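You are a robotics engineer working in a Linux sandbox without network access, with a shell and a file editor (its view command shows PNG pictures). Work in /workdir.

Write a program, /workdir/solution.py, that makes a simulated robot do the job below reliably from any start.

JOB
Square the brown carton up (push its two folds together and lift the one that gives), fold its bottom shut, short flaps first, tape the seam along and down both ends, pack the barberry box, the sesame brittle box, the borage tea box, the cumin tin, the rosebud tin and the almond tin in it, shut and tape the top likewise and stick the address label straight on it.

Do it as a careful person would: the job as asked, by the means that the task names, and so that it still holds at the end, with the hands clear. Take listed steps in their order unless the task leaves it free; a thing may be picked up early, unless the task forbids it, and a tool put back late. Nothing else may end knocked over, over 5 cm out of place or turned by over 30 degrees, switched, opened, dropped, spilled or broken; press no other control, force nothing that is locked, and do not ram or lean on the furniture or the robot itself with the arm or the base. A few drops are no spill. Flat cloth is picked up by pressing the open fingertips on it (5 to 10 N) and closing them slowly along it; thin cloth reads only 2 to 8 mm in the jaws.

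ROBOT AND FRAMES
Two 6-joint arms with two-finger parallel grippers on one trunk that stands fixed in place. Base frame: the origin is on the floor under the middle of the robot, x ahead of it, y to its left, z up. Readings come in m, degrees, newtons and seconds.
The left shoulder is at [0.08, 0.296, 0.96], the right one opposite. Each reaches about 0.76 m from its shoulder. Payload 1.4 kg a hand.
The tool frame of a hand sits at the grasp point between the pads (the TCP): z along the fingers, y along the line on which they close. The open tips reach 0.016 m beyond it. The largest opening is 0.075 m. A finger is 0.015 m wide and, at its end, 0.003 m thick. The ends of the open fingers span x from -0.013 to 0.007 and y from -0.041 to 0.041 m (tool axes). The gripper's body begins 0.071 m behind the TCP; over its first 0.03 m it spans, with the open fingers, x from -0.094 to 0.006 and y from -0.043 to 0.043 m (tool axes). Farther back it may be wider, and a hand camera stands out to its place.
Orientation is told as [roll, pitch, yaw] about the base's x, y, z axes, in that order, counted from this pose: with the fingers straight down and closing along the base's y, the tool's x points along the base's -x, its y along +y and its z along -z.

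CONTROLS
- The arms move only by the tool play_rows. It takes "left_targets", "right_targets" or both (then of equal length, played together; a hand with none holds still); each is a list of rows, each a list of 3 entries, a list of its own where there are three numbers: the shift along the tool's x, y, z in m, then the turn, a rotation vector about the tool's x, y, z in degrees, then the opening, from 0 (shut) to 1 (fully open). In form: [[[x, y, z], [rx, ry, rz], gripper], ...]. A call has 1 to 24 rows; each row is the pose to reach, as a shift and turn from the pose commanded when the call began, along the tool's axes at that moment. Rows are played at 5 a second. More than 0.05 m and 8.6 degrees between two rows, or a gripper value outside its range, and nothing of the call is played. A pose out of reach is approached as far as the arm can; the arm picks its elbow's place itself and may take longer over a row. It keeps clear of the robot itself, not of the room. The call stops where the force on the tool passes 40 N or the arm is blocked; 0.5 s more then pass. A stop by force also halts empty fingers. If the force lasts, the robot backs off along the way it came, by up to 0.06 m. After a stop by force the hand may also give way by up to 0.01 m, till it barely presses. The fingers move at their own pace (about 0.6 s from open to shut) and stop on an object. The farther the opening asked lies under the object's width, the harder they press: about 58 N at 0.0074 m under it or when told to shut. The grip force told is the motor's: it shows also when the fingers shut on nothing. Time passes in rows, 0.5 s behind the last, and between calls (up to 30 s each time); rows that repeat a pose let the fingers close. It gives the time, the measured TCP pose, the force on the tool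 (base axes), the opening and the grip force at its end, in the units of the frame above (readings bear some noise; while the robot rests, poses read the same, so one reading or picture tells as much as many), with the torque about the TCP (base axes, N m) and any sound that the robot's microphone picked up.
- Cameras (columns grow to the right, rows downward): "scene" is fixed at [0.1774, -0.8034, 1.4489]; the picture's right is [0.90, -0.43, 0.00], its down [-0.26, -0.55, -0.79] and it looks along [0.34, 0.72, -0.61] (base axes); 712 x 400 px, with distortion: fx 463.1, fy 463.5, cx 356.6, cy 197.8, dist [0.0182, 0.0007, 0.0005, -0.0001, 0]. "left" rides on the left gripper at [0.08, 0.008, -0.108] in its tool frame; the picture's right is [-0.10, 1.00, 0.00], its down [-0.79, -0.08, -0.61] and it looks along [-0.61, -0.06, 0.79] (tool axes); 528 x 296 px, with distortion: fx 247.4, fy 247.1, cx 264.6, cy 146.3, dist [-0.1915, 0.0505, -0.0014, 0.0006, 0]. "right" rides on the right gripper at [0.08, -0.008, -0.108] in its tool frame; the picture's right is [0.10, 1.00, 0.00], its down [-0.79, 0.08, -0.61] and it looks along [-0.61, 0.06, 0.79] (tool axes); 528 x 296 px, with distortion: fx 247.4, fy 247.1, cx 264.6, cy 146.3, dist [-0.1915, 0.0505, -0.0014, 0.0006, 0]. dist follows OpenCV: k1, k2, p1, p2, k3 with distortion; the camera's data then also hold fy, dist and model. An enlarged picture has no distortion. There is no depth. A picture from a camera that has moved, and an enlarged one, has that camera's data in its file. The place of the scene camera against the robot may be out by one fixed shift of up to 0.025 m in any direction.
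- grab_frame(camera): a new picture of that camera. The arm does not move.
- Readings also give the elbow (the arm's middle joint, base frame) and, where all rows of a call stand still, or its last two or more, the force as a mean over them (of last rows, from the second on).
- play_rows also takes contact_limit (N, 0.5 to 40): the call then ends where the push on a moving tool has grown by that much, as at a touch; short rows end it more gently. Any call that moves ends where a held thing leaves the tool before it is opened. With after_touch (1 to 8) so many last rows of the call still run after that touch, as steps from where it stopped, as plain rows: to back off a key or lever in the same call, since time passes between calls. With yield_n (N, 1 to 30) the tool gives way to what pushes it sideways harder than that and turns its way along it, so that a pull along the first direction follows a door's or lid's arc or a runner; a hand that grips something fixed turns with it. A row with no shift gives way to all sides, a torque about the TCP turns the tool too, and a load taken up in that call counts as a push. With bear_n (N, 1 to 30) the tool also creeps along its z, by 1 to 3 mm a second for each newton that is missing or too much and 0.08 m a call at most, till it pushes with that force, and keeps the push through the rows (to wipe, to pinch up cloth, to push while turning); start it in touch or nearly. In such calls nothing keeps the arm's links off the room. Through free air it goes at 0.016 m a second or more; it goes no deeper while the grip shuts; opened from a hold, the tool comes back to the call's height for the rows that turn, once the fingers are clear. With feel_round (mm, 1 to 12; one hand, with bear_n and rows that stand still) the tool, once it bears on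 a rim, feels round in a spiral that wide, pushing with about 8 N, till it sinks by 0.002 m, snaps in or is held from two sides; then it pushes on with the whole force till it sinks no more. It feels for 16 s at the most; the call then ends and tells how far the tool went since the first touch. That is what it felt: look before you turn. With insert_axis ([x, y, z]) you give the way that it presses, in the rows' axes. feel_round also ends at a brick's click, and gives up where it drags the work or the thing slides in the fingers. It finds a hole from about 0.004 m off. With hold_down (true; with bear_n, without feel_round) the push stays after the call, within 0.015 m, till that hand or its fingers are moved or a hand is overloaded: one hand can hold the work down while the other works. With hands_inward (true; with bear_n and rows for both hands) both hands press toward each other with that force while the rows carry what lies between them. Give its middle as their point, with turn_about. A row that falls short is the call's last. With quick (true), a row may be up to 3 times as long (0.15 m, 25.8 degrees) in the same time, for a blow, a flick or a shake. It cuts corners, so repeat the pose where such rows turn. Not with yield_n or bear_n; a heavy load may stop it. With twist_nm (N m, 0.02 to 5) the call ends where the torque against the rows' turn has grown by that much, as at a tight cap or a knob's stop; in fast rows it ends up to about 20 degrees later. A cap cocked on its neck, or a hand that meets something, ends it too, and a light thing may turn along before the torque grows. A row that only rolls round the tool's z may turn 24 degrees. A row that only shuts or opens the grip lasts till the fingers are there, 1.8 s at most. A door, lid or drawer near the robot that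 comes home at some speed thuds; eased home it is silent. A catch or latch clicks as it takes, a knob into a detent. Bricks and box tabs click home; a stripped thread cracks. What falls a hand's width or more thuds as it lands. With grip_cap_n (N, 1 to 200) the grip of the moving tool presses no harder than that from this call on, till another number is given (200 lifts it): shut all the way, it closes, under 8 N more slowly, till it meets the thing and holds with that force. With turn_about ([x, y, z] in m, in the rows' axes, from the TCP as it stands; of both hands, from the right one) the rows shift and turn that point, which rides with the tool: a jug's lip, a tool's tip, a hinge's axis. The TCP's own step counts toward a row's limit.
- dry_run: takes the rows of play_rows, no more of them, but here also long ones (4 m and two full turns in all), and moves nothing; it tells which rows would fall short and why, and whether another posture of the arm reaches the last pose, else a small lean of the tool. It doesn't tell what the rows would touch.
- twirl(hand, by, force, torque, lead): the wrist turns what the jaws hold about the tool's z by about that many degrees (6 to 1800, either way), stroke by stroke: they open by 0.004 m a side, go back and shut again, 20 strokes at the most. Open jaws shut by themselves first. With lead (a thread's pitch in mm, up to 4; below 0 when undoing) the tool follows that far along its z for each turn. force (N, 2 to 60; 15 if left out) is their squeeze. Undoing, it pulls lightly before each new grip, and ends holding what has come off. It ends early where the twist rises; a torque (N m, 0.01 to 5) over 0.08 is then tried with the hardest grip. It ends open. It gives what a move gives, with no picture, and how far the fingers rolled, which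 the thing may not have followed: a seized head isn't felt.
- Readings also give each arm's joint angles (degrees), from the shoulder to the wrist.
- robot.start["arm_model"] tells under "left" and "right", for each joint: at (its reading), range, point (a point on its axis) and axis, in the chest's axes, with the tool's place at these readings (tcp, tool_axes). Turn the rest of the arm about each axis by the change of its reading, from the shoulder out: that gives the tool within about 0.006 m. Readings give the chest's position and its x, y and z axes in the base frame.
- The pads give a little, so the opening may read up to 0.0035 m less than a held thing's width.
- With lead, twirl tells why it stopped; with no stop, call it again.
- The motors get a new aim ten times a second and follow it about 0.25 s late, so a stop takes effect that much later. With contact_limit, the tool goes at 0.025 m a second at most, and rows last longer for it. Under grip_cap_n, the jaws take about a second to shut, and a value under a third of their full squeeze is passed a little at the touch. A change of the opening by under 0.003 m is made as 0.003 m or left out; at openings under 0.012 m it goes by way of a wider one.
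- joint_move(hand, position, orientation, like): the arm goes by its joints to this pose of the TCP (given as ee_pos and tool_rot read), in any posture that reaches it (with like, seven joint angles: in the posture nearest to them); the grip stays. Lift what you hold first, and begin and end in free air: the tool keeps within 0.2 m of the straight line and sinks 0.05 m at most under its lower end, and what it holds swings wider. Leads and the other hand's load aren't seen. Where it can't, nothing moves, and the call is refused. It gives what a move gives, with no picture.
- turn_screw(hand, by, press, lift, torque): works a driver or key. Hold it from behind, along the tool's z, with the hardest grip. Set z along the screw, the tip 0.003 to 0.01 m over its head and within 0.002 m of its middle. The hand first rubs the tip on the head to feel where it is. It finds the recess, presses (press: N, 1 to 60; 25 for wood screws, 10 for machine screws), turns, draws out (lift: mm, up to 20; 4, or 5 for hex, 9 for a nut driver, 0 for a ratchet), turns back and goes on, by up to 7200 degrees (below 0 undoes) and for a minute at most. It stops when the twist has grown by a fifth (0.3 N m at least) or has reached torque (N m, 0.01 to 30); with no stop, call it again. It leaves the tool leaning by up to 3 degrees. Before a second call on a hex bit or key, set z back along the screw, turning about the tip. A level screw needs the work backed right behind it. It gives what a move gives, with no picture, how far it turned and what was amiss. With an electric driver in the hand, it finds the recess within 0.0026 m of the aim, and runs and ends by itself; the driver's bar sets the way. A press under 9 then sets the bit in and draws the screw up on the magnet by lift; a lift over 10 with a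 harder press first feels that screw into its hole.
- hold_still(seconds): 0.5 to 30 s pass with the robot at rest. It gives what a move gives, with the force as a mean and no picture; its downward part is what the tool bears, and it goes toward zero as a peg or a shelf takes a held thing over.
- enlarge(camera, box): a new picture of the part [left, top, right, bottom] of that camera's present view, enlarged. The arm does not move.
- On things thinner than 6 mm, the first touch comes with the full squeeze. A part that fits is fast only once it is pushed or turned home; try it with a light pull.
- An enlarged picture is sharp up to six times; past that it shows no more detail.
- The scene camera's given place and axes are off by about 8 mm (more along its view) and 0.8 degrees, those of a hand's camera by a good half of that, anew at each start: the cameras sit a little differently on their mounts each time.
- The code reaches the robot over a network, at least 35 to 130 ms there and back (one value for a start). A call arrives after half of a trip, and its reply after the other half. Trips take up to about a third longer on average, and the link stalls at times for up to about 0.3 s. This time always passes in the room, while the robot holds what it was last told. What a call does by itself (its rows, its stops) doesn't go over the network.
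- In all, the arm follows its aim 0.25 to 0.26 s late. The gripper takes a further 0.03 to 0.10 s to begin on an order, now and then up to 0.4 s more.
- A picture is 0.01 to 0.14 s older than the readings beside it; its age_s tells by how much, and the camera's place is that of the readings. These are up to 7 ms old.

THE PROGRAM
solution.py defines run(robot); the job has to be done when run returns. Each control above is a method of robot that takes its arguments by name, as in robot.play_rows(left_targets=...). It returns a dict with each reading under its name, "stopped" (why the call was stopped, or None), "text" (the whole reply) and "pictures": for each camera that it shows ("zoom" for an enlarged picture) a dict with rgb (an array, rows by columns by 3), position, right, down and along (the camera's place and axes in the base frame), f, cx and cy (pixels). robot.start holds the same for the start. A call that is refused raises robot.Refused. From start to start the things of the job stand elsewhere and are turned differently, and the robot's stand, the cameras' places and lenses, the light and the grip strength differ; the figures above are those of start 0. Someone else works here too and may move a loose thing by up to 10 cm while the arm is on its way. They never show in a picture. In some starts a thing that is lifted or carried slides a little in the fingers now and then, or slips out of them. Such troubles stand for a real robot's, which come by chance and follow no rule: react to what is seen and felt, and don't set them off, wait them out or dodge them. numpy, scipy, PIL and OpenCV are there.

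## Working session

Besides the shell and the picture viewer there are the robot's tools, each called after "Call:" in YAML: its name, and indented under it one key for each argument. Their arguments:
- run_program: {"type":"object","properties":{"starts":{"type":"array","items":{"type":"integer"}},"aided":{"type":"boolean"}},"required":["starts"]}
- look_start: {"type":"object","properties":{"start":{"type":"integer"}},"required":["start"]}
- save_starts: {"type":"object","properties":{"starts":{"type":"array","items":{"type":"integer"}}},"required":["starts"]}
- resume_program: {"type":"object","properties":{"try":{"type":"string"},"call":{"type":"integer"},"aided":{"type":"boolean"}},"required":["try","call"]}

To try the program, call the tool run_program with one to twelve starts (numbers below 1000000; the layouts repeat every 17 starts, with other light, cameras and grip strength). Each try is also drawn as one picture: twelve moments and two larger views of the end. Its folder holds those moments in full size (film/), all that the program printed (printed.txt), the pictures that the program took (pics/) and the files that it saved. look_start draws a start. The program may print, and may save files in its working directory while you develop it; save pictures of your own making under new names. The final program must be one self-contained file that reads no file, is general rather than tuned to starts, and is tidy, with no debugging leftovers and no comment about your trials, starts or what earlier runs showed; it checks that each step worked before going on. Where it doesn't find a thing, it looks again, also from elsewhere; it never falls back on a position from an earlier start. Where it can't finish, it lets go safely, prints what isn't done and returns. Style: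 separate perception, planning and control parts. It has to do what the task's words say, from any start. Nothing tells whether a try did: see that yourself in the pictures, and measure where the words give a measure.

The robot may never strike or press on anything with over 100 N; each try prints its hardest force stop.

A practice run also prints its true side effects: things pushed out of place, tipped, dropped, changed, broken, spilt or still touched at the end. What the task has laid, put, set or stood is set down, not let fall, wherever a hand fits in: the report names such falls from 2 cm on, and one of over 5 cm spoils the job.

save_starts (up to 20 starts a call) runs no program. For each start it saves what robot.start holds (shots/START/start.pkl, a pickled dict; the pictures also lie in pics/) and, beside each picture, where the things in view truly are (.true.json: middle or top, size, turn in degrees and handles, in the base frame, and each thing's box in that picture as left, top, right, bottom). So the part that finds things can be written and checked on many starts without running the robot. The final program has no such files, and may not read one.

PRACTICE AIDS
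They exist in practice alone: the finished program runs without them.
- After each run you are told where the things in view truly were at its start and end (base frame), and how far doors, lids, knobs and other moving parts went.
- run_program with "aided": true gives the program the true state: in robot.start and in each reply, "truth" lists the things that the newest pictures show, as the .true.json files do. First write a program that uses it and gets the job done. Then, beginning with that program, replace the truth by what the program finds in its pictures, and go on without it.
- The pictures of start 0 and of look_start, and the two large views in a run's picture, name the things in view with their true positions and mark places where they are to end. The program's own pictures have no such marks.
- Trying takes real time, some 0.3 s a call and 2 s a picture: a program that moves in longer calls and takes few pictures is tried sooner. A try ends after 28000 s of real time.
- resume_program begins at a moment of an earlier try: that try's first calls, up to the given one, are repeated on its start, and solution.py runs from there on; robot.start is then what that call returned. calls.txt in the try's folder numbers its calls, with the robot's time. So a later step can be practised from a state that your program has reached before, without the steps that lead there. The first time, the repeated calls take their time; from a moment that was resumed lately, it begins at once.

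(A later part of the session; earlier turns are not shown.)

```bash
cd /workdir && cat src/e_moves.py
```

```text
# ======================================================================================
# Planning: the hands' poses for each piece of work
# ======================================================================================

def leaning(camera_side, *leans):
    """Fingers down, then the hand's top tipped toward each (direction, degrees) in turn."""
    axes = tool_axes(-Z, camera_side)
    for direction, degrees in leans:
        axes = turn(cross(Z, direction), degrees) @ axes
    return axes


def between(a, b, count):
    """Even steps from a to b, without a itself."""
    return [a + (b - a) * (k + 1) / count for k in range(count)]


def way_in(arm, p, by=0.075):
    """Poses from clear above a grip down to it."""
    return [relaxed(arm, shifted(backed(p, by * 0.4), Z * by * 0.6)), relaxed(arm, shifted(backed(p, by * 0.2), Z * by * 0.3), 2), p]


# Boxes and tins

# Along and across the carton, height over the table; the hand's tilt, lean and twist; the grip's offset.
# The wrist clears the flaps only over the far row, so the carton is turned half round after the first two.
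BERTHS = {
    "sesame brittle box": (-0.034, -0.032, 0.013, 18, 20, 6, -0.004),
    "almond tin": (0.058, -0.032, 0.014, 26, 18, 10, 0),
    "barberry box": (0.034, 0.032, 0.015, 19, 20, 4, 0),
    "borage tea box": (-0.058, 0.032, 0.015, 23, 19, 6, -0.008),
    "rosebud tin": (-0.004, -0.03, 0.043, 1, 14, 1, 0),
    "cumin tin": (0.005, 0.033, 0.049, 2, 16, 1, 0),
}


def good_grip(name, spin, tilt, offset=0.0, depth=0.022):
    """A tool pose in a good's frame; a positive tilt raises the camera's side."""
    side = level(spin)
    return at_tips(side * offset + Z * (GOODS[name].half[2] - depth), leaning(side, (-side, tilt)))


def spins_of(name):
    return range(0, 360, 30 if GOODS[name].round else 180)


def width_of(name):
    return 2 * GOODS[name].half[1]


def packing_grip(name, spin):
    return good_grip(name, spin, BERTHS[name][3], BERTHS[name][6], 0.017)


def fetching_grips(name):
    """Pairs of a grip and the tool pose to close in, handiest first. A good turns to fit the jaws as they close."""
    options = []
    for spin, tilt, lean, twist in itertools.product(spins_of(name), (0, -18, 18, -35, 30, -47), (0, 16, -16, 24, -24), (0, 16, -16, 28, -28)):
        if not (GOODS[name].round and (lean or twist)):
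            grip = good_grip(name, spin, tilt, 0.006 * sind(tilt))
            askew = turned_about(turned_about(grip, tips_of(grip), level(spin), lean), tips_of(grip), Z, twist)
            options.append((abs(tilt) + 2 * abs(lean) + 2 * abs(twist), grip, askew))
    return [option[1:] for option in sorted(options, key=lambda option: option[0])]


def berth(carton, name, leaned=True):
    """A good's place in the carton: as it is let go, leaning clear of the wall, or as it then rests."""
    along, across, height, _, lean, twist, _ = BERTHS[name]
    end, row = np.sign(along), np.sign(across)
    axes = turn(Z, heading(carton.u * end) - row * end * twist) @ turn(X, -row * end * lean * leaned)
    lowest = GOODS[name].moved(pose(axes=axes)).corners()[:, 2].min()
    return pose(vec(*(carton.centre + carton.u * along + carton.v * across)[:2], TABLE + height - lowest - 0.006 * (not leaned)), axes)


def way_into_carton(arm, carton, name):
    """From above the carton's middle line down to a berth."""
    p = berth(carton, name) @ packing_grip(name, 0)
    across, lean = BERTHS[name][1], BERTHS[name][4] * np.sign(BERTHS[name][1])
    way = []
    for height, early in ((0.235, 1), (0.18, 1), (0.135, 1), (0.1, 0.45)):
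        straight = turned_about(p, tips_of(p), cross(Z, carton.v), lean * early)
        way.append(relaxed(arm, shifted(straight, Z * (TABLE + height - tips_of(p)[2]) - carton.v * across * early), 3))
    return way + [shifted(p, Z * 0.008), p]


# The carton's places for each piece of work: x, y and the heading of its length.
SHORT_SPOT, LONG_SPOT, PACKING_SPOT, LABEL_SPOT = (0.43, 0.0, 95), (0.46, 0.0, 150), (0.42, 0.08, 57), (0.455, 0.06, 213)
TIPPING_SPOT = 0.42, 0.0


def packing_spot(name):
    return (*PACKING_SPOT[:2], PACKING_SPOT[2] + 180 * (list(BERTHS).index(name) < 2))


def stands_at(carton, x, y, degrees, within=0.02, skew=7):
    return math.dist((x, y), carton.centre[:2]) < within and abs(wrap(degrees - heading(carton.u))) < skew


def carton_way(carton, x, y, degrees, count, shear=None):
    """The carton at even steps from where it stands to another place."""
    now = vec(*carton.centre[:2], heading(carton.u), carton.shear)
    goal = vec(x, y, now[2] + wrap(degrees - now[2]), shear or carton.shear)
    return [Carton.standing(*values, carton.flaps.values(), carton.foot) for values in [now, *between(now, goal, count)]]


# The flat carton

def fold_pushers(carton, leans=(38, 30), pitches=(0, 0), offset=0.0, angle=0.0, spare=0.0):
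    """Shut hands at the two folds of a carton on its side that has opened by an angle."""
    u, front = carton.u, vec(*carton.wall("front")[0][:2], TABLE) + carton.up * offset
    angle = max(angle, carton.shear if carton.shear > 3.5 else 2)
    points = (front + u * (0.114 + spare) + Z * 0.0022,
              front - u * (0.114 + spare + Carton.WIDTH * cosd(angle)) + Z * Carton.WIDTH * sind(angle))
    pitches = pitches[0], pitches[1] + max(0, angle - 30) * 0.2
    return {hand: at_tips(point, leaning(carton.up, (carton.up, pitch), (SIDE[hand] * u, lean)))
            for hand, point, lean, pitch in zip(HANDS, points, leans, pitches)}


def lifting_grip(carton, hand, lean, dip=28):
    """A hand round the upper bottom flap of a carton on its side."""
    away, inward = -carton.up, -SIDE[hand] * carton.u
    axes = tool_axes((away * cosd(dip) - Z * sind(dip)) * cosd(lean) + inward * sind(lean), -inward)
    return pose(carton.on_flap("back", 0, 0.042)[0] - Z * 0.012, axes)


def standing_up(carton, hand, lean):
    """The way of the lifting grip that stands the tube on its other end."""
    away, start = -carton.up, lifting_grip(carton, hand, lean)[:3, 3]
    return [pose(vec(*start[:2], TABLE + z) + away * far, lifting_grip(carton, hand, lean, dip)[:3, :3])
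            for far, z, dip in ((0, 0.195, 60), (0.02, 0.245, 85), (0.06, 0.25, 92), (0.1, 0.25, 92), (0.115, 0.238, 90), (0.11, 0.233, 90))]


def stood_up(carton):
    """Where a carton on its side comes to stand."""
    held = standing_up(carton, "right", 30)[-1][:3, 3]
    centre = held + (carton.up * sind(carton.shear) + carton.u * cosd(carton.shear)) * Carton.WIDTH / 2
    return Carton.standing(*centre[:2], heading(carton.u), carton.shear)


# Flaps

SPAN = 0.042


def flap_pinch(carton, side, end, along=0.008, pitch=32):
    """Fingers round an upright flap, the hand's top and camera toward one end of that flap."""
    toward = end * (carton.w if side in HANDS else carton.u)
    return pose(carton.on_flap(side, 0, 0.066)[0] + toward * along, leaning(toward, (toward, pitch)))


def on_outer_face(carton, side, angle, reach, along, axes, width, force=0.0):
    """The aim of a hand whose outer fingertip pushes on a flap's outer face."""
    point, normal = carton.on_flap(side, angle, reach)
    point = point + along + normal * Carton.CARD / 2
    outer = axes[:, 1] * np.sign(axes[:, 1] @ carton.wall(side)[1])
    return Aim(at_tips(point - outer * max(width / 2, 0.002), axes), -normal * force, point)


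def short_fold(carton, hand, angle, width, force):
    lean, pitch = np.interp(angle, (0, 12, 30, 70, 130), (0, -5, 8, 14, 8)), np.interp(angle, (20, 80), (32, 21))
    axes = leaning(-carton.v, (-carton.v, pitch), (SIDE[hand] * carton.u, lean))
    return on_outer_face(carton, hand, angle, 0.053, 0, axes, width, force)


def long_pinch(carton, side, angle=0, clear=0.0):
    """The left hand round the left end of a long flap, or some way clear of it."""
    axes = leaning(carton.u, (carton.u, 68), (carton.wall(side)[1], -angle))
    return at_tips(carton.on_flap(side, angle, 0.055 + clear * 0.9)[0] + carton.u * (0.088 + clear * 0.4), axes)


def long_pushers(carton, angle, force=0.0):
    """The left hand on the back flap, its free finger raised, and the right hand a little ahead on the front flap."""
    left, right = leaning(carton.u, (carton.u, 35), (carton.v, 25)), leaning(carton.u, (carton.u, -22), (-carton.v, 40))
    return {"left": on_outer_face(carton, "back", angle, 0.056, carton.u * 0.085, left, SPAN, force),
            "right": on_outer_face(carton, "front", min(90, angle + 5), 0.058, carton.u * 0.04, right, 0, force)}


def long_span(carton):
    """The left hand with a fingertip on each of the shut long flaps."""
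    return at_tips(carton.lid() + carton.u * 0.085, leaning(carton.u, (carton.u, 35)))


def short_span(carton):
    """The right hand, wide open, pressing both short flaps down."""
    return at_tips(carton.lid() - carton.v * 0.022 - Z * 0.017, leaning(-carton.v, (-carton.v, 25)))


def lid_anchor(carton):
    """The shut left hand on the back flap, out of the gun's way."""
    return at_tips(carton.lid() + carton.v * 0.055 + Z * 0.002, tool_axes(-Z - level(heading(carton.u) - 50), carton.u))


def carrying_pinches():
    """Ways for one hand to lead the open carton by a flap: hand, flap, end and pitch."""
    return [(hand, side, end, pitch) for pitch in (15, 30, 0) for side in Carton.SIDES[::-1] for hand in HANDS for end in (1, -1)]


# The shut carton

def wall_pushers(point, across, pitch, spare=0.0):
    """Shut hands on the long walls; across is the heading from the right hand to the left one."""
    u, near, half = level(across), level(across + 90), Carton.WIDTH / 2 + Carton.CARD
    return {hand: at_tips(point + SIDE[hand] * u * (half + spare), leaning(near, (near, pitch), (SIDE[hand] * u, 35))) for hand in HANDS}


def quarter_turn(start, across, lever, pitches):
    """Rows of (point, heading, pitch) for the hands to tip the carton away. lever: from its far lower edge, back and up."""
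    rows, apex = [], math.degrees(math.atan2(*lever))
    for share in np.linspace(0, 1, 9):
        tipped = min((pitches[0] - pitches[1]) * share, apex)
        point = start + (vec(0.37, TIPPING_SPOT[1], 0) - start) * share
        point[2] = TABLE + lever[0] * sind(tipped) + lever[1] * cosd(tipped) + 0.014 * (share > 0)
        rows.append((point, across + (90 - across) * min(1, share * 1.5), pitches[0] + (pitches[1] - pitches[0]) * share))
    return rows + [(point, 90, pitches[1]) for point in between(rows[-1][0], vec(*TIPPING_SPOT, TABLE + lever[0]), 4)]


# The tape gun

ROLLER = 0.012
SEAM_END = Carton.LENGTH / 2 + Carton.CARD + ROLLER
TAB = 0.045
CARRYING_GRIPS = [pose((along, 0.034, -0.002), leaning(-X, (-X, tilt))) for along, tilt in ((-0.215, 0), (-0.21, 10), (-0.219, -8))]
TAPING_GRIP = pose((-0.185, 0.034, -0.002), leaning(X, (-X, 20)))


def gun_at(carton, along, height, lean):
    """The gun head down, its roller's middle along the seam and over the lid, its handle leaning ahead."""
    x, y = -Z * cosd(lean) - carton.u * sind(lean), Z * sind(lean) - carton.u * cosd(lean)
    return pose(carton.lid() + carton.u * along + Z * height, np.column_stack([x, y, cross(x, y)]))


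def tape_track():
    """The stretches of the tape, each as rows of (along, height, lean, push along, push down)."""
    end, low = SEAM_END, -TAB
    up = [(-end, z, 0, 5.5, 0) for z in (low, *between(low, -0.008, 4))]
    over = [(-end, 0.002, 0, 3, 0), (-end + 0.003, 0.012, 0, 1, 0), (-end + 0.013, 0.017, 0, 0, 0), (-end + 0.024, 0.015, 0, 0, 1)]
    first = [(along, ROLLER, 0, 0, 9) for along in (-end + 0.026, *between(-end + 0.026, 0, 6))]
    second = [(along, ROLLER, min(54, along * 600), 0, 8) for along in between(0, end - 0.026, 7)]
    round_ = [(end - 0.016, 0.014, 54, 0, 1), (end - 0.002, 0.014, 54, 0, 0), (end + 0.005, -0.002, 54, 0, 0),
              (end + 0.005, -0.017, 54, 0, 0), (end, -0.019, 54, -2, 0)]
    down = [(end, z, 52, -5.5, 0) for z in (-0.02, *between(-0.02, low - 0.003, 3))]
    return up, over, first, second, round_, down


def cutting(lean):
    """The row in which the gun, tipped back, brings its blade to the end wall."""
    return SEAM_END - ROLLER + max(ROLLER, 0.0256 * cosd(lean) - 0.012 * sind(lean)), -TAB - 0.003, lean, -5.5, 0


# The label

def label_grip(dip):
    """A tool pose in the label's frame, round its free end."""
    return at_tips(vec(-0.037, 0, 0), tool_axes(X * cosd(dip) - Z * sind(dip), Y))


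def label_lowered(place, height, dip=25):
    """The grip as the hanging label is lowered to its place, far end first."""
    slack = 0.094 - math.sqrt(0.094 ** 2 - min(height, 0.055) ** 2)
    return shifted(place @ label_grip(dip), Z * (height + 0.003) + place[:3, 0] * slack)


def label_press(place, along, across=0.0):
    left = place[:3, 1]
    return at_tips(apply(place, (along, across, 0.001)), leaning(left, (left, 35)))
```

```bash
cd /workdir && for f in runs/091_start*/log.txt runs/088_start*/log.txt; do echo "--- $f"; grep -B3 -A2 'fold right 12 ' $f | grep -E 'FIT|fold right 75' | cut -c1-130; done
```

```text
--- runs/091_start10/log.txt
[245] FIT (422 -6.7) [95.6 90.2 75.   1.2 -1.4 -0.6] moved (-8.1 -3.9) n305 s0.74 err (-3.2 -0.5 -0.5) -0.4d
[255] fold right 75 (-4.2 2.8 4.6) (0.4 1.7 0.1)
[660] FIT (432 1.3) [94.1 90.  75.  -1.8  3.8  1. ] moved (-0.5 -0.7) n271 s0.87 err (-2.1 5.7 0.5) 0.1d
[668] fold right 75 (1.1 6.4 7.5) (0.7 1.1 1.0)
--- runs/091_start11/log.txt
[238] FIT (427 -3.0) [95.7 89.2 75.  -0.6 -3.   1.5] moved (-2.1 -2.7) n354 s0.91 err (0.5 0.4 0.5) -0.3d
[248] fold right 75 (-2.3 6.6 -13) (0.8 3.1 2.8)
[670] FIT (426 3.4) [93.8 90.1 75.  -0.8  4.5  0.1] moved (1.5 0.2) n367 s0.82 err (-3.0 5.3 0.5) 0.8d
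[680] fold right 75 (3.7 4.5 8.2) (-0.9 -0.1 0.6)
--- runs/091_start12/log.txt
[275] FIT (428 -2.6) [96.3 89.5 74.7  0.1 -2.2  2.6] moved (-3.5 -2.7) n404 s0.81 err (-2.4 -5.5 0.5) -1.7d
[283] fold right 75 (-8.9 36 -9.2) (2.0 3.2 1.0)
--- runs/091_start13/log.txt
[256] FIT (425 -2.1) [96.4 89.3 75.1 -2.4 -2.   1.8] moved (-6.4 -3.3) n390 s0.94 err (9.2 -2.8 0.5) -0.6d
[264] fold right 75 (-3.5 33 -5.5) (1.2 1.5 0.7)
--- runs/091_start14/log.txt
[265] FIT (428 -5.0) [95.8 89.3 75.  -0.8 -6.2  4.7] moved (-5.1 -4.1) n313 s0.80 err (7.3 -7.8 -0.5) -2.2d
[275] fold right 75 (1.1 42 5.1) (1.3 1.0 0.8)
--- runs/091_start15/log.txt
[264] FIT (425 -3.0) [96.3 89.5 75.  -2.4 -2.   1.5] moved (-8.2 -5.0) n360 s0.85 err (-6.7 -1.8 0.5) 0.3d
[272] fold right 75 (-5.8 5.3 -14) (1.6 1.8 0.7)
[691] FIT (428 2.1) [94.  90.1 75.   0.9  1.9  2.7] moved (-0.1 -2.5) n364 s0.83 err (-8.4 2.6 0.5) -0.0d
[701] fold right 75 (2.7 1.6 6.8) (1.2 0.4 3.6)
--- runs/091_start16/log.txt
[361] FIT (425 -3.6) [96.9 89.5 75.  -0.5 -3.   0.7] moved (-5.5 -1.5) n339 s0.84 err (-6.2 -2.3 -0.5) 0.9d
[370] fold right 75 (-2.8 2.6 -6.4) (1.2 1.0 1.4)
[833] FIT (429 0.7) [93.7 90.1 75.1  0.5  0.7  2.9] moved (-0.6 -2.0) n368 s0.90 err (-7.7 1.6 0.5) 0.7d
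[841] fold right 75 (3.0 1.7 7.9) (0.8 0.2 -0.1)
--- runs/091_start2/log.txt
[215] FIT (423 1.6) [96.1 89.7 78.2 -1.1 -0.7  1.4] moved (-7.5 1.2) n276 s0.79 err (-7.9 -1.2 -0.5) -0.9d
[223] fold right 75 (-3.8 7.3 -2.3) (0.6 1.1 0.2)
[685] FIT (426 1.3) [94.1 90.  75.  -0.9  3.3  0.2] moved (-2.0 -3.0) n244 s0.82 err (-9.0 -0.3 0.5) 0.1d
[694] fold right 75 (2.8 4.6 6.2) (-1.1 0.4 -0.1)
--- runs/091_start4/log.txt
[247] FIT (426 -3.4) [97.5 89.1 75.  -1.  -4.9  3.9] moved (-5.6 -2.6) n341 s0.92 err (1.6 -0.3 0.5) -0.5d
[255] fold right 75 (-5.2 46 3.4) (0.7 1.2 1.5)
--- runs/091_start6/log.txt
[272] FIT (427 -5.1) [95.  89.7 75.  -1.2 -5.7  4.1] moved (-3.1 -2.4) n320 s0.77 err (-0.9 -2.4 -0.5) -1.0d
[281] fold right 75 (-0.0 44 6.0) (1.4 1.1 -0.1)
--- runs/091_start8/log.txt
[301] FIT (429 -2.7) [95.2 89.2 75.   0.1 -5.6  2.1] moved (-5.0 -3.9) n330 s0.82 err (2.0 -3.7 -0.5) -1.8d
[309] fold right 75 (-5.5 16 -19) (0.3 2.1 0.2)
--- runs/091_start9/log.txt
[269] FIT (426 -5.2) [95.9 90.2 75.  -0.8 -1.7 -0. ] moved (-5.5 -3.6) n364 s0.86 err (1.1 -0.4 0.5) 0.9d
[278] fold right 75 (-2.8 3.8 3.1) (1.5 1.1 1.2)
[744] FIT (429 2.8) [93.3 90.1 75.  -0.3  0.7  1.2] moved (-0.2 -2.1) n385 s0.91 err (0.4 6.2 0.5) 0.3d
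[752] fold right 75 (2.0 4.8 7.9) (0.7 0.2 1.1)
--- runs/088_start0/log.txt
[335] fold right 75 (-2.8 5.0 -5.9) (1.6 1.5 0.4)
--- runs/088_start1/log.txt
[274] fold right 75 (-1.6 0.3 0.1) (5.0 -6.6 26)
[737] fold right 75 (3.0 6.1 7.6) (-0.9 0.4 2.3)
--- runs/088_start3/log.txt
[303] fold right 75 (-2.1 2.2 1.9) (2.1 1.8 1.4)
[733] fold right 75 (1.1 6.0 7.9) (-0.7 0.5 -0.5)
--- runs/088_start4/log.txt
[306] fold right 75 (-4.0 15 -21) (1.0 1.1 2.2)
--- runs/088_start5/log.txt
[258] fold right 75 (0.7 3.2 -0.9) (4.1 0.8 6.5)
--- runs/088_start6/log.txt
--- runs/088_start7/log.txt
[338] fold right 75 (-2.5 8.8 -17) (0.7 1.8 0.8)
[750] fold right 75 (3.8 5.0 9.3) (-0.8 1.2 -0.5)
--- runs/088_start8/log.txt
```

```bash
cd /workdir && sed -n '/^class Carton/,/^class World/p' src/b_things.py; cat src/f_control.py
```

```text
class Carton:
    """A tube of four walls. Its frame: x to the back wall, y to the left wall, z to the end being worked on."""

    SIDES = ("left", "right", "front", "back")
    LENGTH, WIDTH, CARD, FLAP = 0.22, 0.15, 0.004, 0.076

    def __init__(self, place, shear=90.0, flaps=(0, 0, 0, 0), foot=0.0):
        self.place, self.shear, self.foot = place, shear, foot
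        self.flaps = dict(zip(self.SIDES, flaps))
        self.v, self.u, self.up, self.centre = place[:3].T
        self.w = -self.u * cosd(shear) + self.v * sind(shear)

    @classmethod
    def standing(cls, x, y, degrees, shear=90.0, flaps=(0, 0, 0, 0), foot=0.0):
        """On its lower flaps (foot 0) or on its shut end (foot 90), its length headed by degrees."""
        return cls(lying(x, y, degrees - 90, TABLE + (0.0525 if foot else 0.1265)), shear, flaps, foot)

    @classmethod
    def on_side(cls, x, y, degrees, shear):
        """Lying on the front wall, whose middle is at x, y, with the bottom flaps toward the robot."""
        u = level(degrees)
        centre = vec(x, y, TABLE + cls.CARD) + (Z * sind(shear) - u * cosd(shear)) * cls.WIDTH / 2
        return cls(pose(centre, np.column_stack([Z, u, cross(Z, u)])), shear)

    @classmethod
    def on_end(cls, x, y, degrees, shear):
        """Half turned over, its taped end facing the given heading."""
        away, left = level(degrees), level(degrees + 90)
        axes = turn(away, 90 - shear) @ np.column_stack([left, Z, away])
        return cls(pose((x, y, TABLE + cls.LENGTH / 2 + cls.CARD), axes), shear, (90,) * 4)

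    def opened(self, shear):
        return self.on_side(*self.wall("front")[0][:2], heading(self.u), shear)

    def but(self, place=None, shear=None, **flaps):
        flaps = {**self.flaps, **flaps}
        return Carton(self.place if place is None else place, shear or self.shear, [flaps[s] for s in self.SIDES], self.foot)

    def wall(self, side):
        """A wall's middle, its outward normal, its half width and its half height."""
        sign = 1 if side in ("left", "back") else -1
        if side in HANDS:
            outward, middle, sizes = sign * cross(self.up, self.w), sign * self.u * self.LENGTH / 2, (self.WIDTH / 2, 0.047)
        else:
            outward, middle, sizes = sign * self.v, sign * self.w * self.WIDTH / 2, (self.LENGTH / 2, 0.0505)
        return (self.centre + middle + outward * self.CARD / 2, outward, *sizes)

    def on_flap(self, side, angle, reach):
        """A point in the middle of an upper flap folded by angle, and that flap's outward normal."""
        middle, outward, _, height = self.wall(side)
        along = self.up * cosd(angle) - outward * sind(angle)
        return middle + self.up * height + along * reach, outward * cosd(angle) + self.up * sind(angle)

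    def lid(self):
        """The middle of the upper end's surface when it is shut."""
        return self.centre + self.up * 0.0525

    def solids(self):
        def plate(middle, along, normal, width, length):
            return Solid(pose(middle, np.column_stack([cross(along, normal), along, normal])), (width, length, self.CARD / 2), "brown")

        result = []
        for side in self.SIDES:
            middle, outward, width, height = self.wall(side)
            result.append(plate(middle, self.up, outward, width + 0.001, height))
            for up, angle in ((self.up, self.flaps[side]), (-self.up, self.foot)):
                along = up * cosd(angle) - outward * sind(angle)
                normal = outward * cosd(angle) + up * sind(angle)
                result.append(plate(middle + up * height + along * self.FLAP / 2, along, normal, width - 0.003, self.FLAP / 2))
        return result


class World:


# ======================================================================================
# Control: the two hands, in true poses and wanted forces
# ======================================================================================

FULL_OPENING = 0.075
PARKED = {"left": vec(50, -20, 110, 60, 0, 0), "right": vec(-85, -20, 110, 60, 0, 0)}


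class Held:
    """A thing in a hand: its place in the tool frame, and where and how it was taken."""

    def __init__(self, name, place, origin, width, opening, weight):
        self.name, self.origin, self.width, self.opening, self.weight = name, origin, width, opening, weight
        self.shift_to(place)

    def shift_to(self, place):
        self.place, self.middle, self.balls = place, middle_of(self.name, place), balls_of(solids_of(self.name, place))


class Hands:
    def __init__(self, robot, world):
        self.robot, self.world = robot, world
        self.arms = {hand: Arm(hand) for hand in HANDS}
        self.held = dict.fromkeys(HANDS)
        self.grip = dict.fromkeys(HANDS, 1.0)
        self.trim = {hand: np.zeros(6) for hand in HANDS}
        self.sense = {hand: np.zeros(6) for hand in HANDS}
        self.ordered, self.aims, self.angles, self.sounds = {}, {}, {}, []
        self.take(robot.start)
        self.start_anew()

    # Readings

    def take(self, reply):
        self.reply = {key: value for key, value in reply.items() if key != "pictures"}
        self.sounds += [line for line in reply.get("text", "").splitlines() if line.startswith("heard")]
        for hand in HANDS:
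            q = joints_for(hand, self.read_pose(hand))[0]
            change = q - self.angles.get(hand, q)
            self.sense[hand] = np.where(np.abs(change) > 0.3, np.sign(change), self.sense[hand])
            self.angles[hand] = q

    def read_pose(self, hand):
        return pose(self.reply[hand + "_ee_pos"], from_angles(*self.reply[hand + "_tool_rot"]))

    def slack(self, hand):
        """How far the links are from their readings, but for the fixed offsets."""
        loads = self.loads(hand, self.aims[hand]) if hand in self.aims else ()
        return self.arms[hand].give(self.angles[hand] + self.arms[hand].offsets, loads) - GEAR_LAG * self.sense[hand]

    def joints(self, hand):
        return self.angles[hand] + self.arms[hand].offsets + self.slack(hand)

    def pose(self, hand):
        return self.arms[hand].pose_at(self.joints(hand))

    def width(self, hand):
        return self.reply[hand + "_grip_width"]

    def loads(self, hand, aim):
        held = self.held[hand]
        return [(aim.force, aim.point)] + ([(Z * held.weight, apply(aim.pose, held.middle))] if held else [])

    def balls(self, hand):
        return arm_balls(self.arms[hand], self.joints(hand), self.width(hand), self.held[hand] and self.held[hand].balls)

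    def space(self, hand, *without, width=None, alone=False):
        width = self.width(hand) if width is None else width
        other = None if alone else self.balls(OTHER[hand])
        return Space(self.arms[hand], width, self.world.solids(*without), other, self.held[hand] and self.held[hand].balls)

    # Movements

    def resync(self):
        """Order the hands to where they are, so that the ordered poses are known again."""
        for hand in HANDS:
            here = self.ordered[hand] = self.read_pose(hand)
            with contextlib.suppress(self.robot.Refused):
                self.take(self.robot.joint_move(hand=hand, position=here[:3, 3].tolist(), orientation=to_angles(here[:3, :3]).tolist()))

    def start_anew(self):
        self.resync()
        self.trim = {hand: np.zeros(6) for hand in HANDS}
        self.aims = {hand: Aim(self.pose(hand)) for hand in HANDS}

    def play(self, rows, grips=None, **options):
        """Play ordered poses, given as one list for each hand that moves. A held thing that only slid does not end this."""
        self.grip.update(grips or {})
        while any(rows.values()):
            count = min(24, max(map(len, rows.values())))
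            now = {hand: (poses[:count] + (poses or [self.ordered[hand]])[-1:] * count)[:count] for hand, poses in rows.items()}
            reason = self.send(now, options)
            if reason:
                log('STOP', reason)  #D
                row = re.search(r"row (\d+).*left the tool", reason)
                if not (row and self.still_holds()):
                    self.start_anew()
                    raise Trouble(f"a move ended early ({reason})")
                count = int(row[1])
                goals = {**self.ordered, **{hand: poses[count - 1] for hand, poses in now.items()}}
                self.resync()
                self.play({hand: spaced(self.ordered[hand], goal, 0.012) for hand, goal in goals.items()})
            self.ordered.update({hand: poses[count - 1] for hand, poses in now.items()})
            rows = {hand: poses[count:] for hand, poses in rows.items()}

    def send(self, rows, options):
        """One call of play_rows; tells why it ended early, if it did."""
        targets = {}
        for hand, poses in rows.items():
            steps = [inverse(self.ordered[hand]) @ p for p in poses]
            targets[hand + "_targets"] = [[s[:3, 3].tolist(), turn_vector(s).tolist(), float(self.grip[hand])] for s in steps]
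        try:
            self.take(self.robot.play_rows(**targets, **options))
        except self.robot.Refused as refusal:
            raise Trouble(f"a move was refused ({refusal})") from None
        return self.reply["stopped"] or next((line for line in self.reply["text"].splitlines() if "short" in line), None)

    def still_holds(self):
        self.wait(0.6)
        return any(self.held.values()) and all(self.holds(hand, held.width) for hand, held in self.held.items() if held)

    def order(self, hand, aim):
        q = self.arms[hand].order(aim.pose, self.loads(hand, aim)) + self.trim[hand]
        within = np.clip(q, JOINT_LOW + 0.7, JOINT_HIGH - 0.7)
        if np.abs(q - within).max() > 5 or self.arms[hand].joints(aim.pose)[1] < -5:
            raise Trouble(f"the {hand} hand cannot reach where it is needed")
        return arm_frames(hand, within)[1]

    def move(self, step=0.02, grips=None, options=None, **paths):
        """Take each named hand straight through its poses or aims; lists of one length keep in step."""
        paths = {hand: [a if isinstance(a, Aim) else Aim(a) for a in (way if isinstance(way, list) else [way])]
                 for hand, way in paths.items()}
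        count = max(map(len, paths.values()))
        orders = {hand: [self.ordered[hand]] + [self.order(hand, aim) for aim in way + way[-1:] * (count - len(way))]
                  for hand, way in paths.items()}
        rows = {hand: [] for hand in paths}
        for k in range(count):
            gaps = [gap(way[k], way[k + 1]) for way in orders.values()]
            parts = max(1, *[math.ceil(max(far / step, angle / min(7.5, 500 * step))) for far, angle in gaps])
            for hand, way in orders.items():
                rows[hand] += [within_limits(hand, blend(way[k], way[k + 1], (n + 1) / parts)) for n in range(parts)]
        self.aims.update({hand: way[-1] for hand, way in paths.items()})
        self.play(rows, grips, **(options or {}))

    def wait(self, seconds):
        self.take(self.robot.hold_still(seconds=seconds))

    def settle(self, *hands, within=0.0012):
        """Make up for the joints' friction at the present aims, in free air."""
        for _ in range(3):
            off = [hand for hand in hands if np.linalg.norm(self.lag(hand)) > within]
            if not off:
                break
            for hand in off:
                self.trim[hand] += 0.8 * (self.arms[hand].joints(self.aims[hand].pose)[0] - self.joints(hand))
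            self.move(**{hand: self.aims[hand] for hand in off})

    def lag(self, hand):
        """From the point of the present aim as it is to where it should be."""
        aim = self.aims[hand]
        return aim.point - apply(self.pose(hand) @ inverse(aim.pose), aim.point)

    def set_grip(self, squeeze=None, **widths):
        """Open or shut to widths in metres; squeeze caps the grip force."""
        rows = {hand: [self.ordered[hand]] for hand in widths}
        self.play(rows, {hand: min(1.0, width / FULL_OPENING) for hand, width in widths.items()},
                  **({"grip_cap_n": squeeze} if squeeze else {}))
        if squeeze:
            self.play({hand: poses * 3 for hand, poses in rows.items()})

    def travel(self, hand, goal, width=None):
        """Go through free air to a pose or to joint angles, and open to a width on the way."""
        arm = self.arms[hand]
        start, goal = self.joints(hand), goal if goal.ndim == 1 else arm.joints(goal)[0]
        space = self.space(hand, width=max(self.width(hand), width or 0))
        route = space.route(start, goal) or space.route(start, goal, 0.012)
        if route is None:
            raise Trouble(f"the {hand} arm finds no way")
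        self.trim[hand], rows = np.zeros(6), [self.ordered[hand]]
        for q in route:
            fine = [self.order(hand, Aim(arm.pose_at(start + (q - start) * share)))
                    for share in np.linspace(0, 1, 3 + int(np.abs(q - start) @ JOINT_REACH / 0.01))]
            for p, following in zip(fine, fine[1:]):
                far, angle = gap(rows[-1], following)
                if far > (0.025 if self.held[hand] else 0.04) or angle > 7:
                    rows += spaced(rows[-1], p)
            rows += spaced(rows[-1], fine[-1]) + [fine[-1]]
            start = q
        self.aims[hand] = Aim(arm.pose_at(goal))
        self.play({hand: rows[1:]}, None if width is None else {hand: min(1.0, width / FULL_OPENING)})

    def arrive(self, width, step=0.02, **ways):
        """Travel to the first of some poses, go straight on through the others, and settle."""
        for hand, way in ways.items():
            self.travel(hand, way[0], width)
        self.move(step, **{hand: way[1:] for hand, way in ways.items()})
        log('arrive', *[mm(self.lag(hand)) for hand in ways]) if max(np.linalg.norm(self.lag(hand)) for hand in ways) > 0.009 else 0  #D
        if any(np.linalg.norm(self.lag(hand)) > 0.018 for hand in ways):
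            raise Trouble("a hand has met something on its way")
        self.settle(*ways)

    def take_hold(self, what, thickness, squeeze, *hands):
        """Shut the fingers on a thing; they open again if it is not between them."""
        openings = {hand: self.width(hand) for hand in hands}
        self.set_grip(squeeze, **dict.fromkeys(hands, 0))
        try:
            self.check_hold(what, thickness, *hands)
        except Trouble:
            self.set_grip(**openings)
            raise

    def check_hold(self, what, thickness, *hands):
        if not all(self.holds(hand, thickness) for hand in hands):
            raise Trouble(f"the {what} is not in the fingers")

    def holds(self, hand, thickness):
        return 0.45 * thickness < self.width(hand) < thickness + min(0.016, 0.6 * thickness)

    def heard(self, sound):
        """Whether a sound came since this was last asked."""
        sounds, self.sounds = self.sounds, []
        return any(sound in line for line in sounds)

    def park(self, *hands):
        for hand in hands:
            if np.abs(self.joints(hand) - PARKED[hand]).max() > 3:
                self.travel(hand, PARKED[hand])


def spaced(a, b, step=0.045):
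    far, angle = gap(a, b)
    parts = max(1, math.ceil(max(far / step, angle / 8)))
    return [blend(a, b, (n + 1) / parts) for n in range(parts)]


def within_limits(hand, p):
    return arm_frames(hand, np.clip(joints_for(hand, p)[0], JOINT_LOW + 0.7, JOINT_HIGH - 0.7))[1]
```

```bash
cd /workdir; ls runs/091_start4 | head -50
```

```text
calls.txt
ck1.pkl
ck2.pkl
ck3.pkl
ck4.pkl
fail.pkl
film
film.png
fit_0077_tape.pkl
fit_0079_tape.pkl
fit_0081_tape.pkl
fit_0093_sesa.pkl
fit_0095_sesa.pkl
fit_0110_bora.pkl
fit_0112_bora.pkl
fit_0133_carton.pkl
fit_0157_carton.pkl
fit_0195_carton.pkl
fit_0218_carton.pkl
fit_0226_carton.pkl
fit_0236_carton.pkl
fit_0247_carton.pkl
fit_0267_carton.pkl
fit_0284_carton.pkl
fit_0298_carton.pkl
fit_0322_carton.pkl
fit_0324_tape.pkl
fit_0326_tape.pkl
fit_0328_tape.pkl
fit_0382_carton.pkl
fit_0386_carton.pkl
fit_0408_carton.pkl
fit_0410_tape.pkl
fit_0412_tape.pkl
fit_0414_tape.pkl
fit_0468_carton.pkl
fit_0472_carton.pkl
fit_0492_carton.pkl
fit_0495_tape.pkl
fit_0497_tape.pkl
fit_0499_tape.pkl
fit_0555_carton.pkl
fit_0559_carton.pkl
fit_0583_carton.pkl
fit_0586_tape.pkl
fit_0588_tape.pkl
fit_0590_tape.pkl
log.txt
moves.txt
ov_0077_tape.jpg
```

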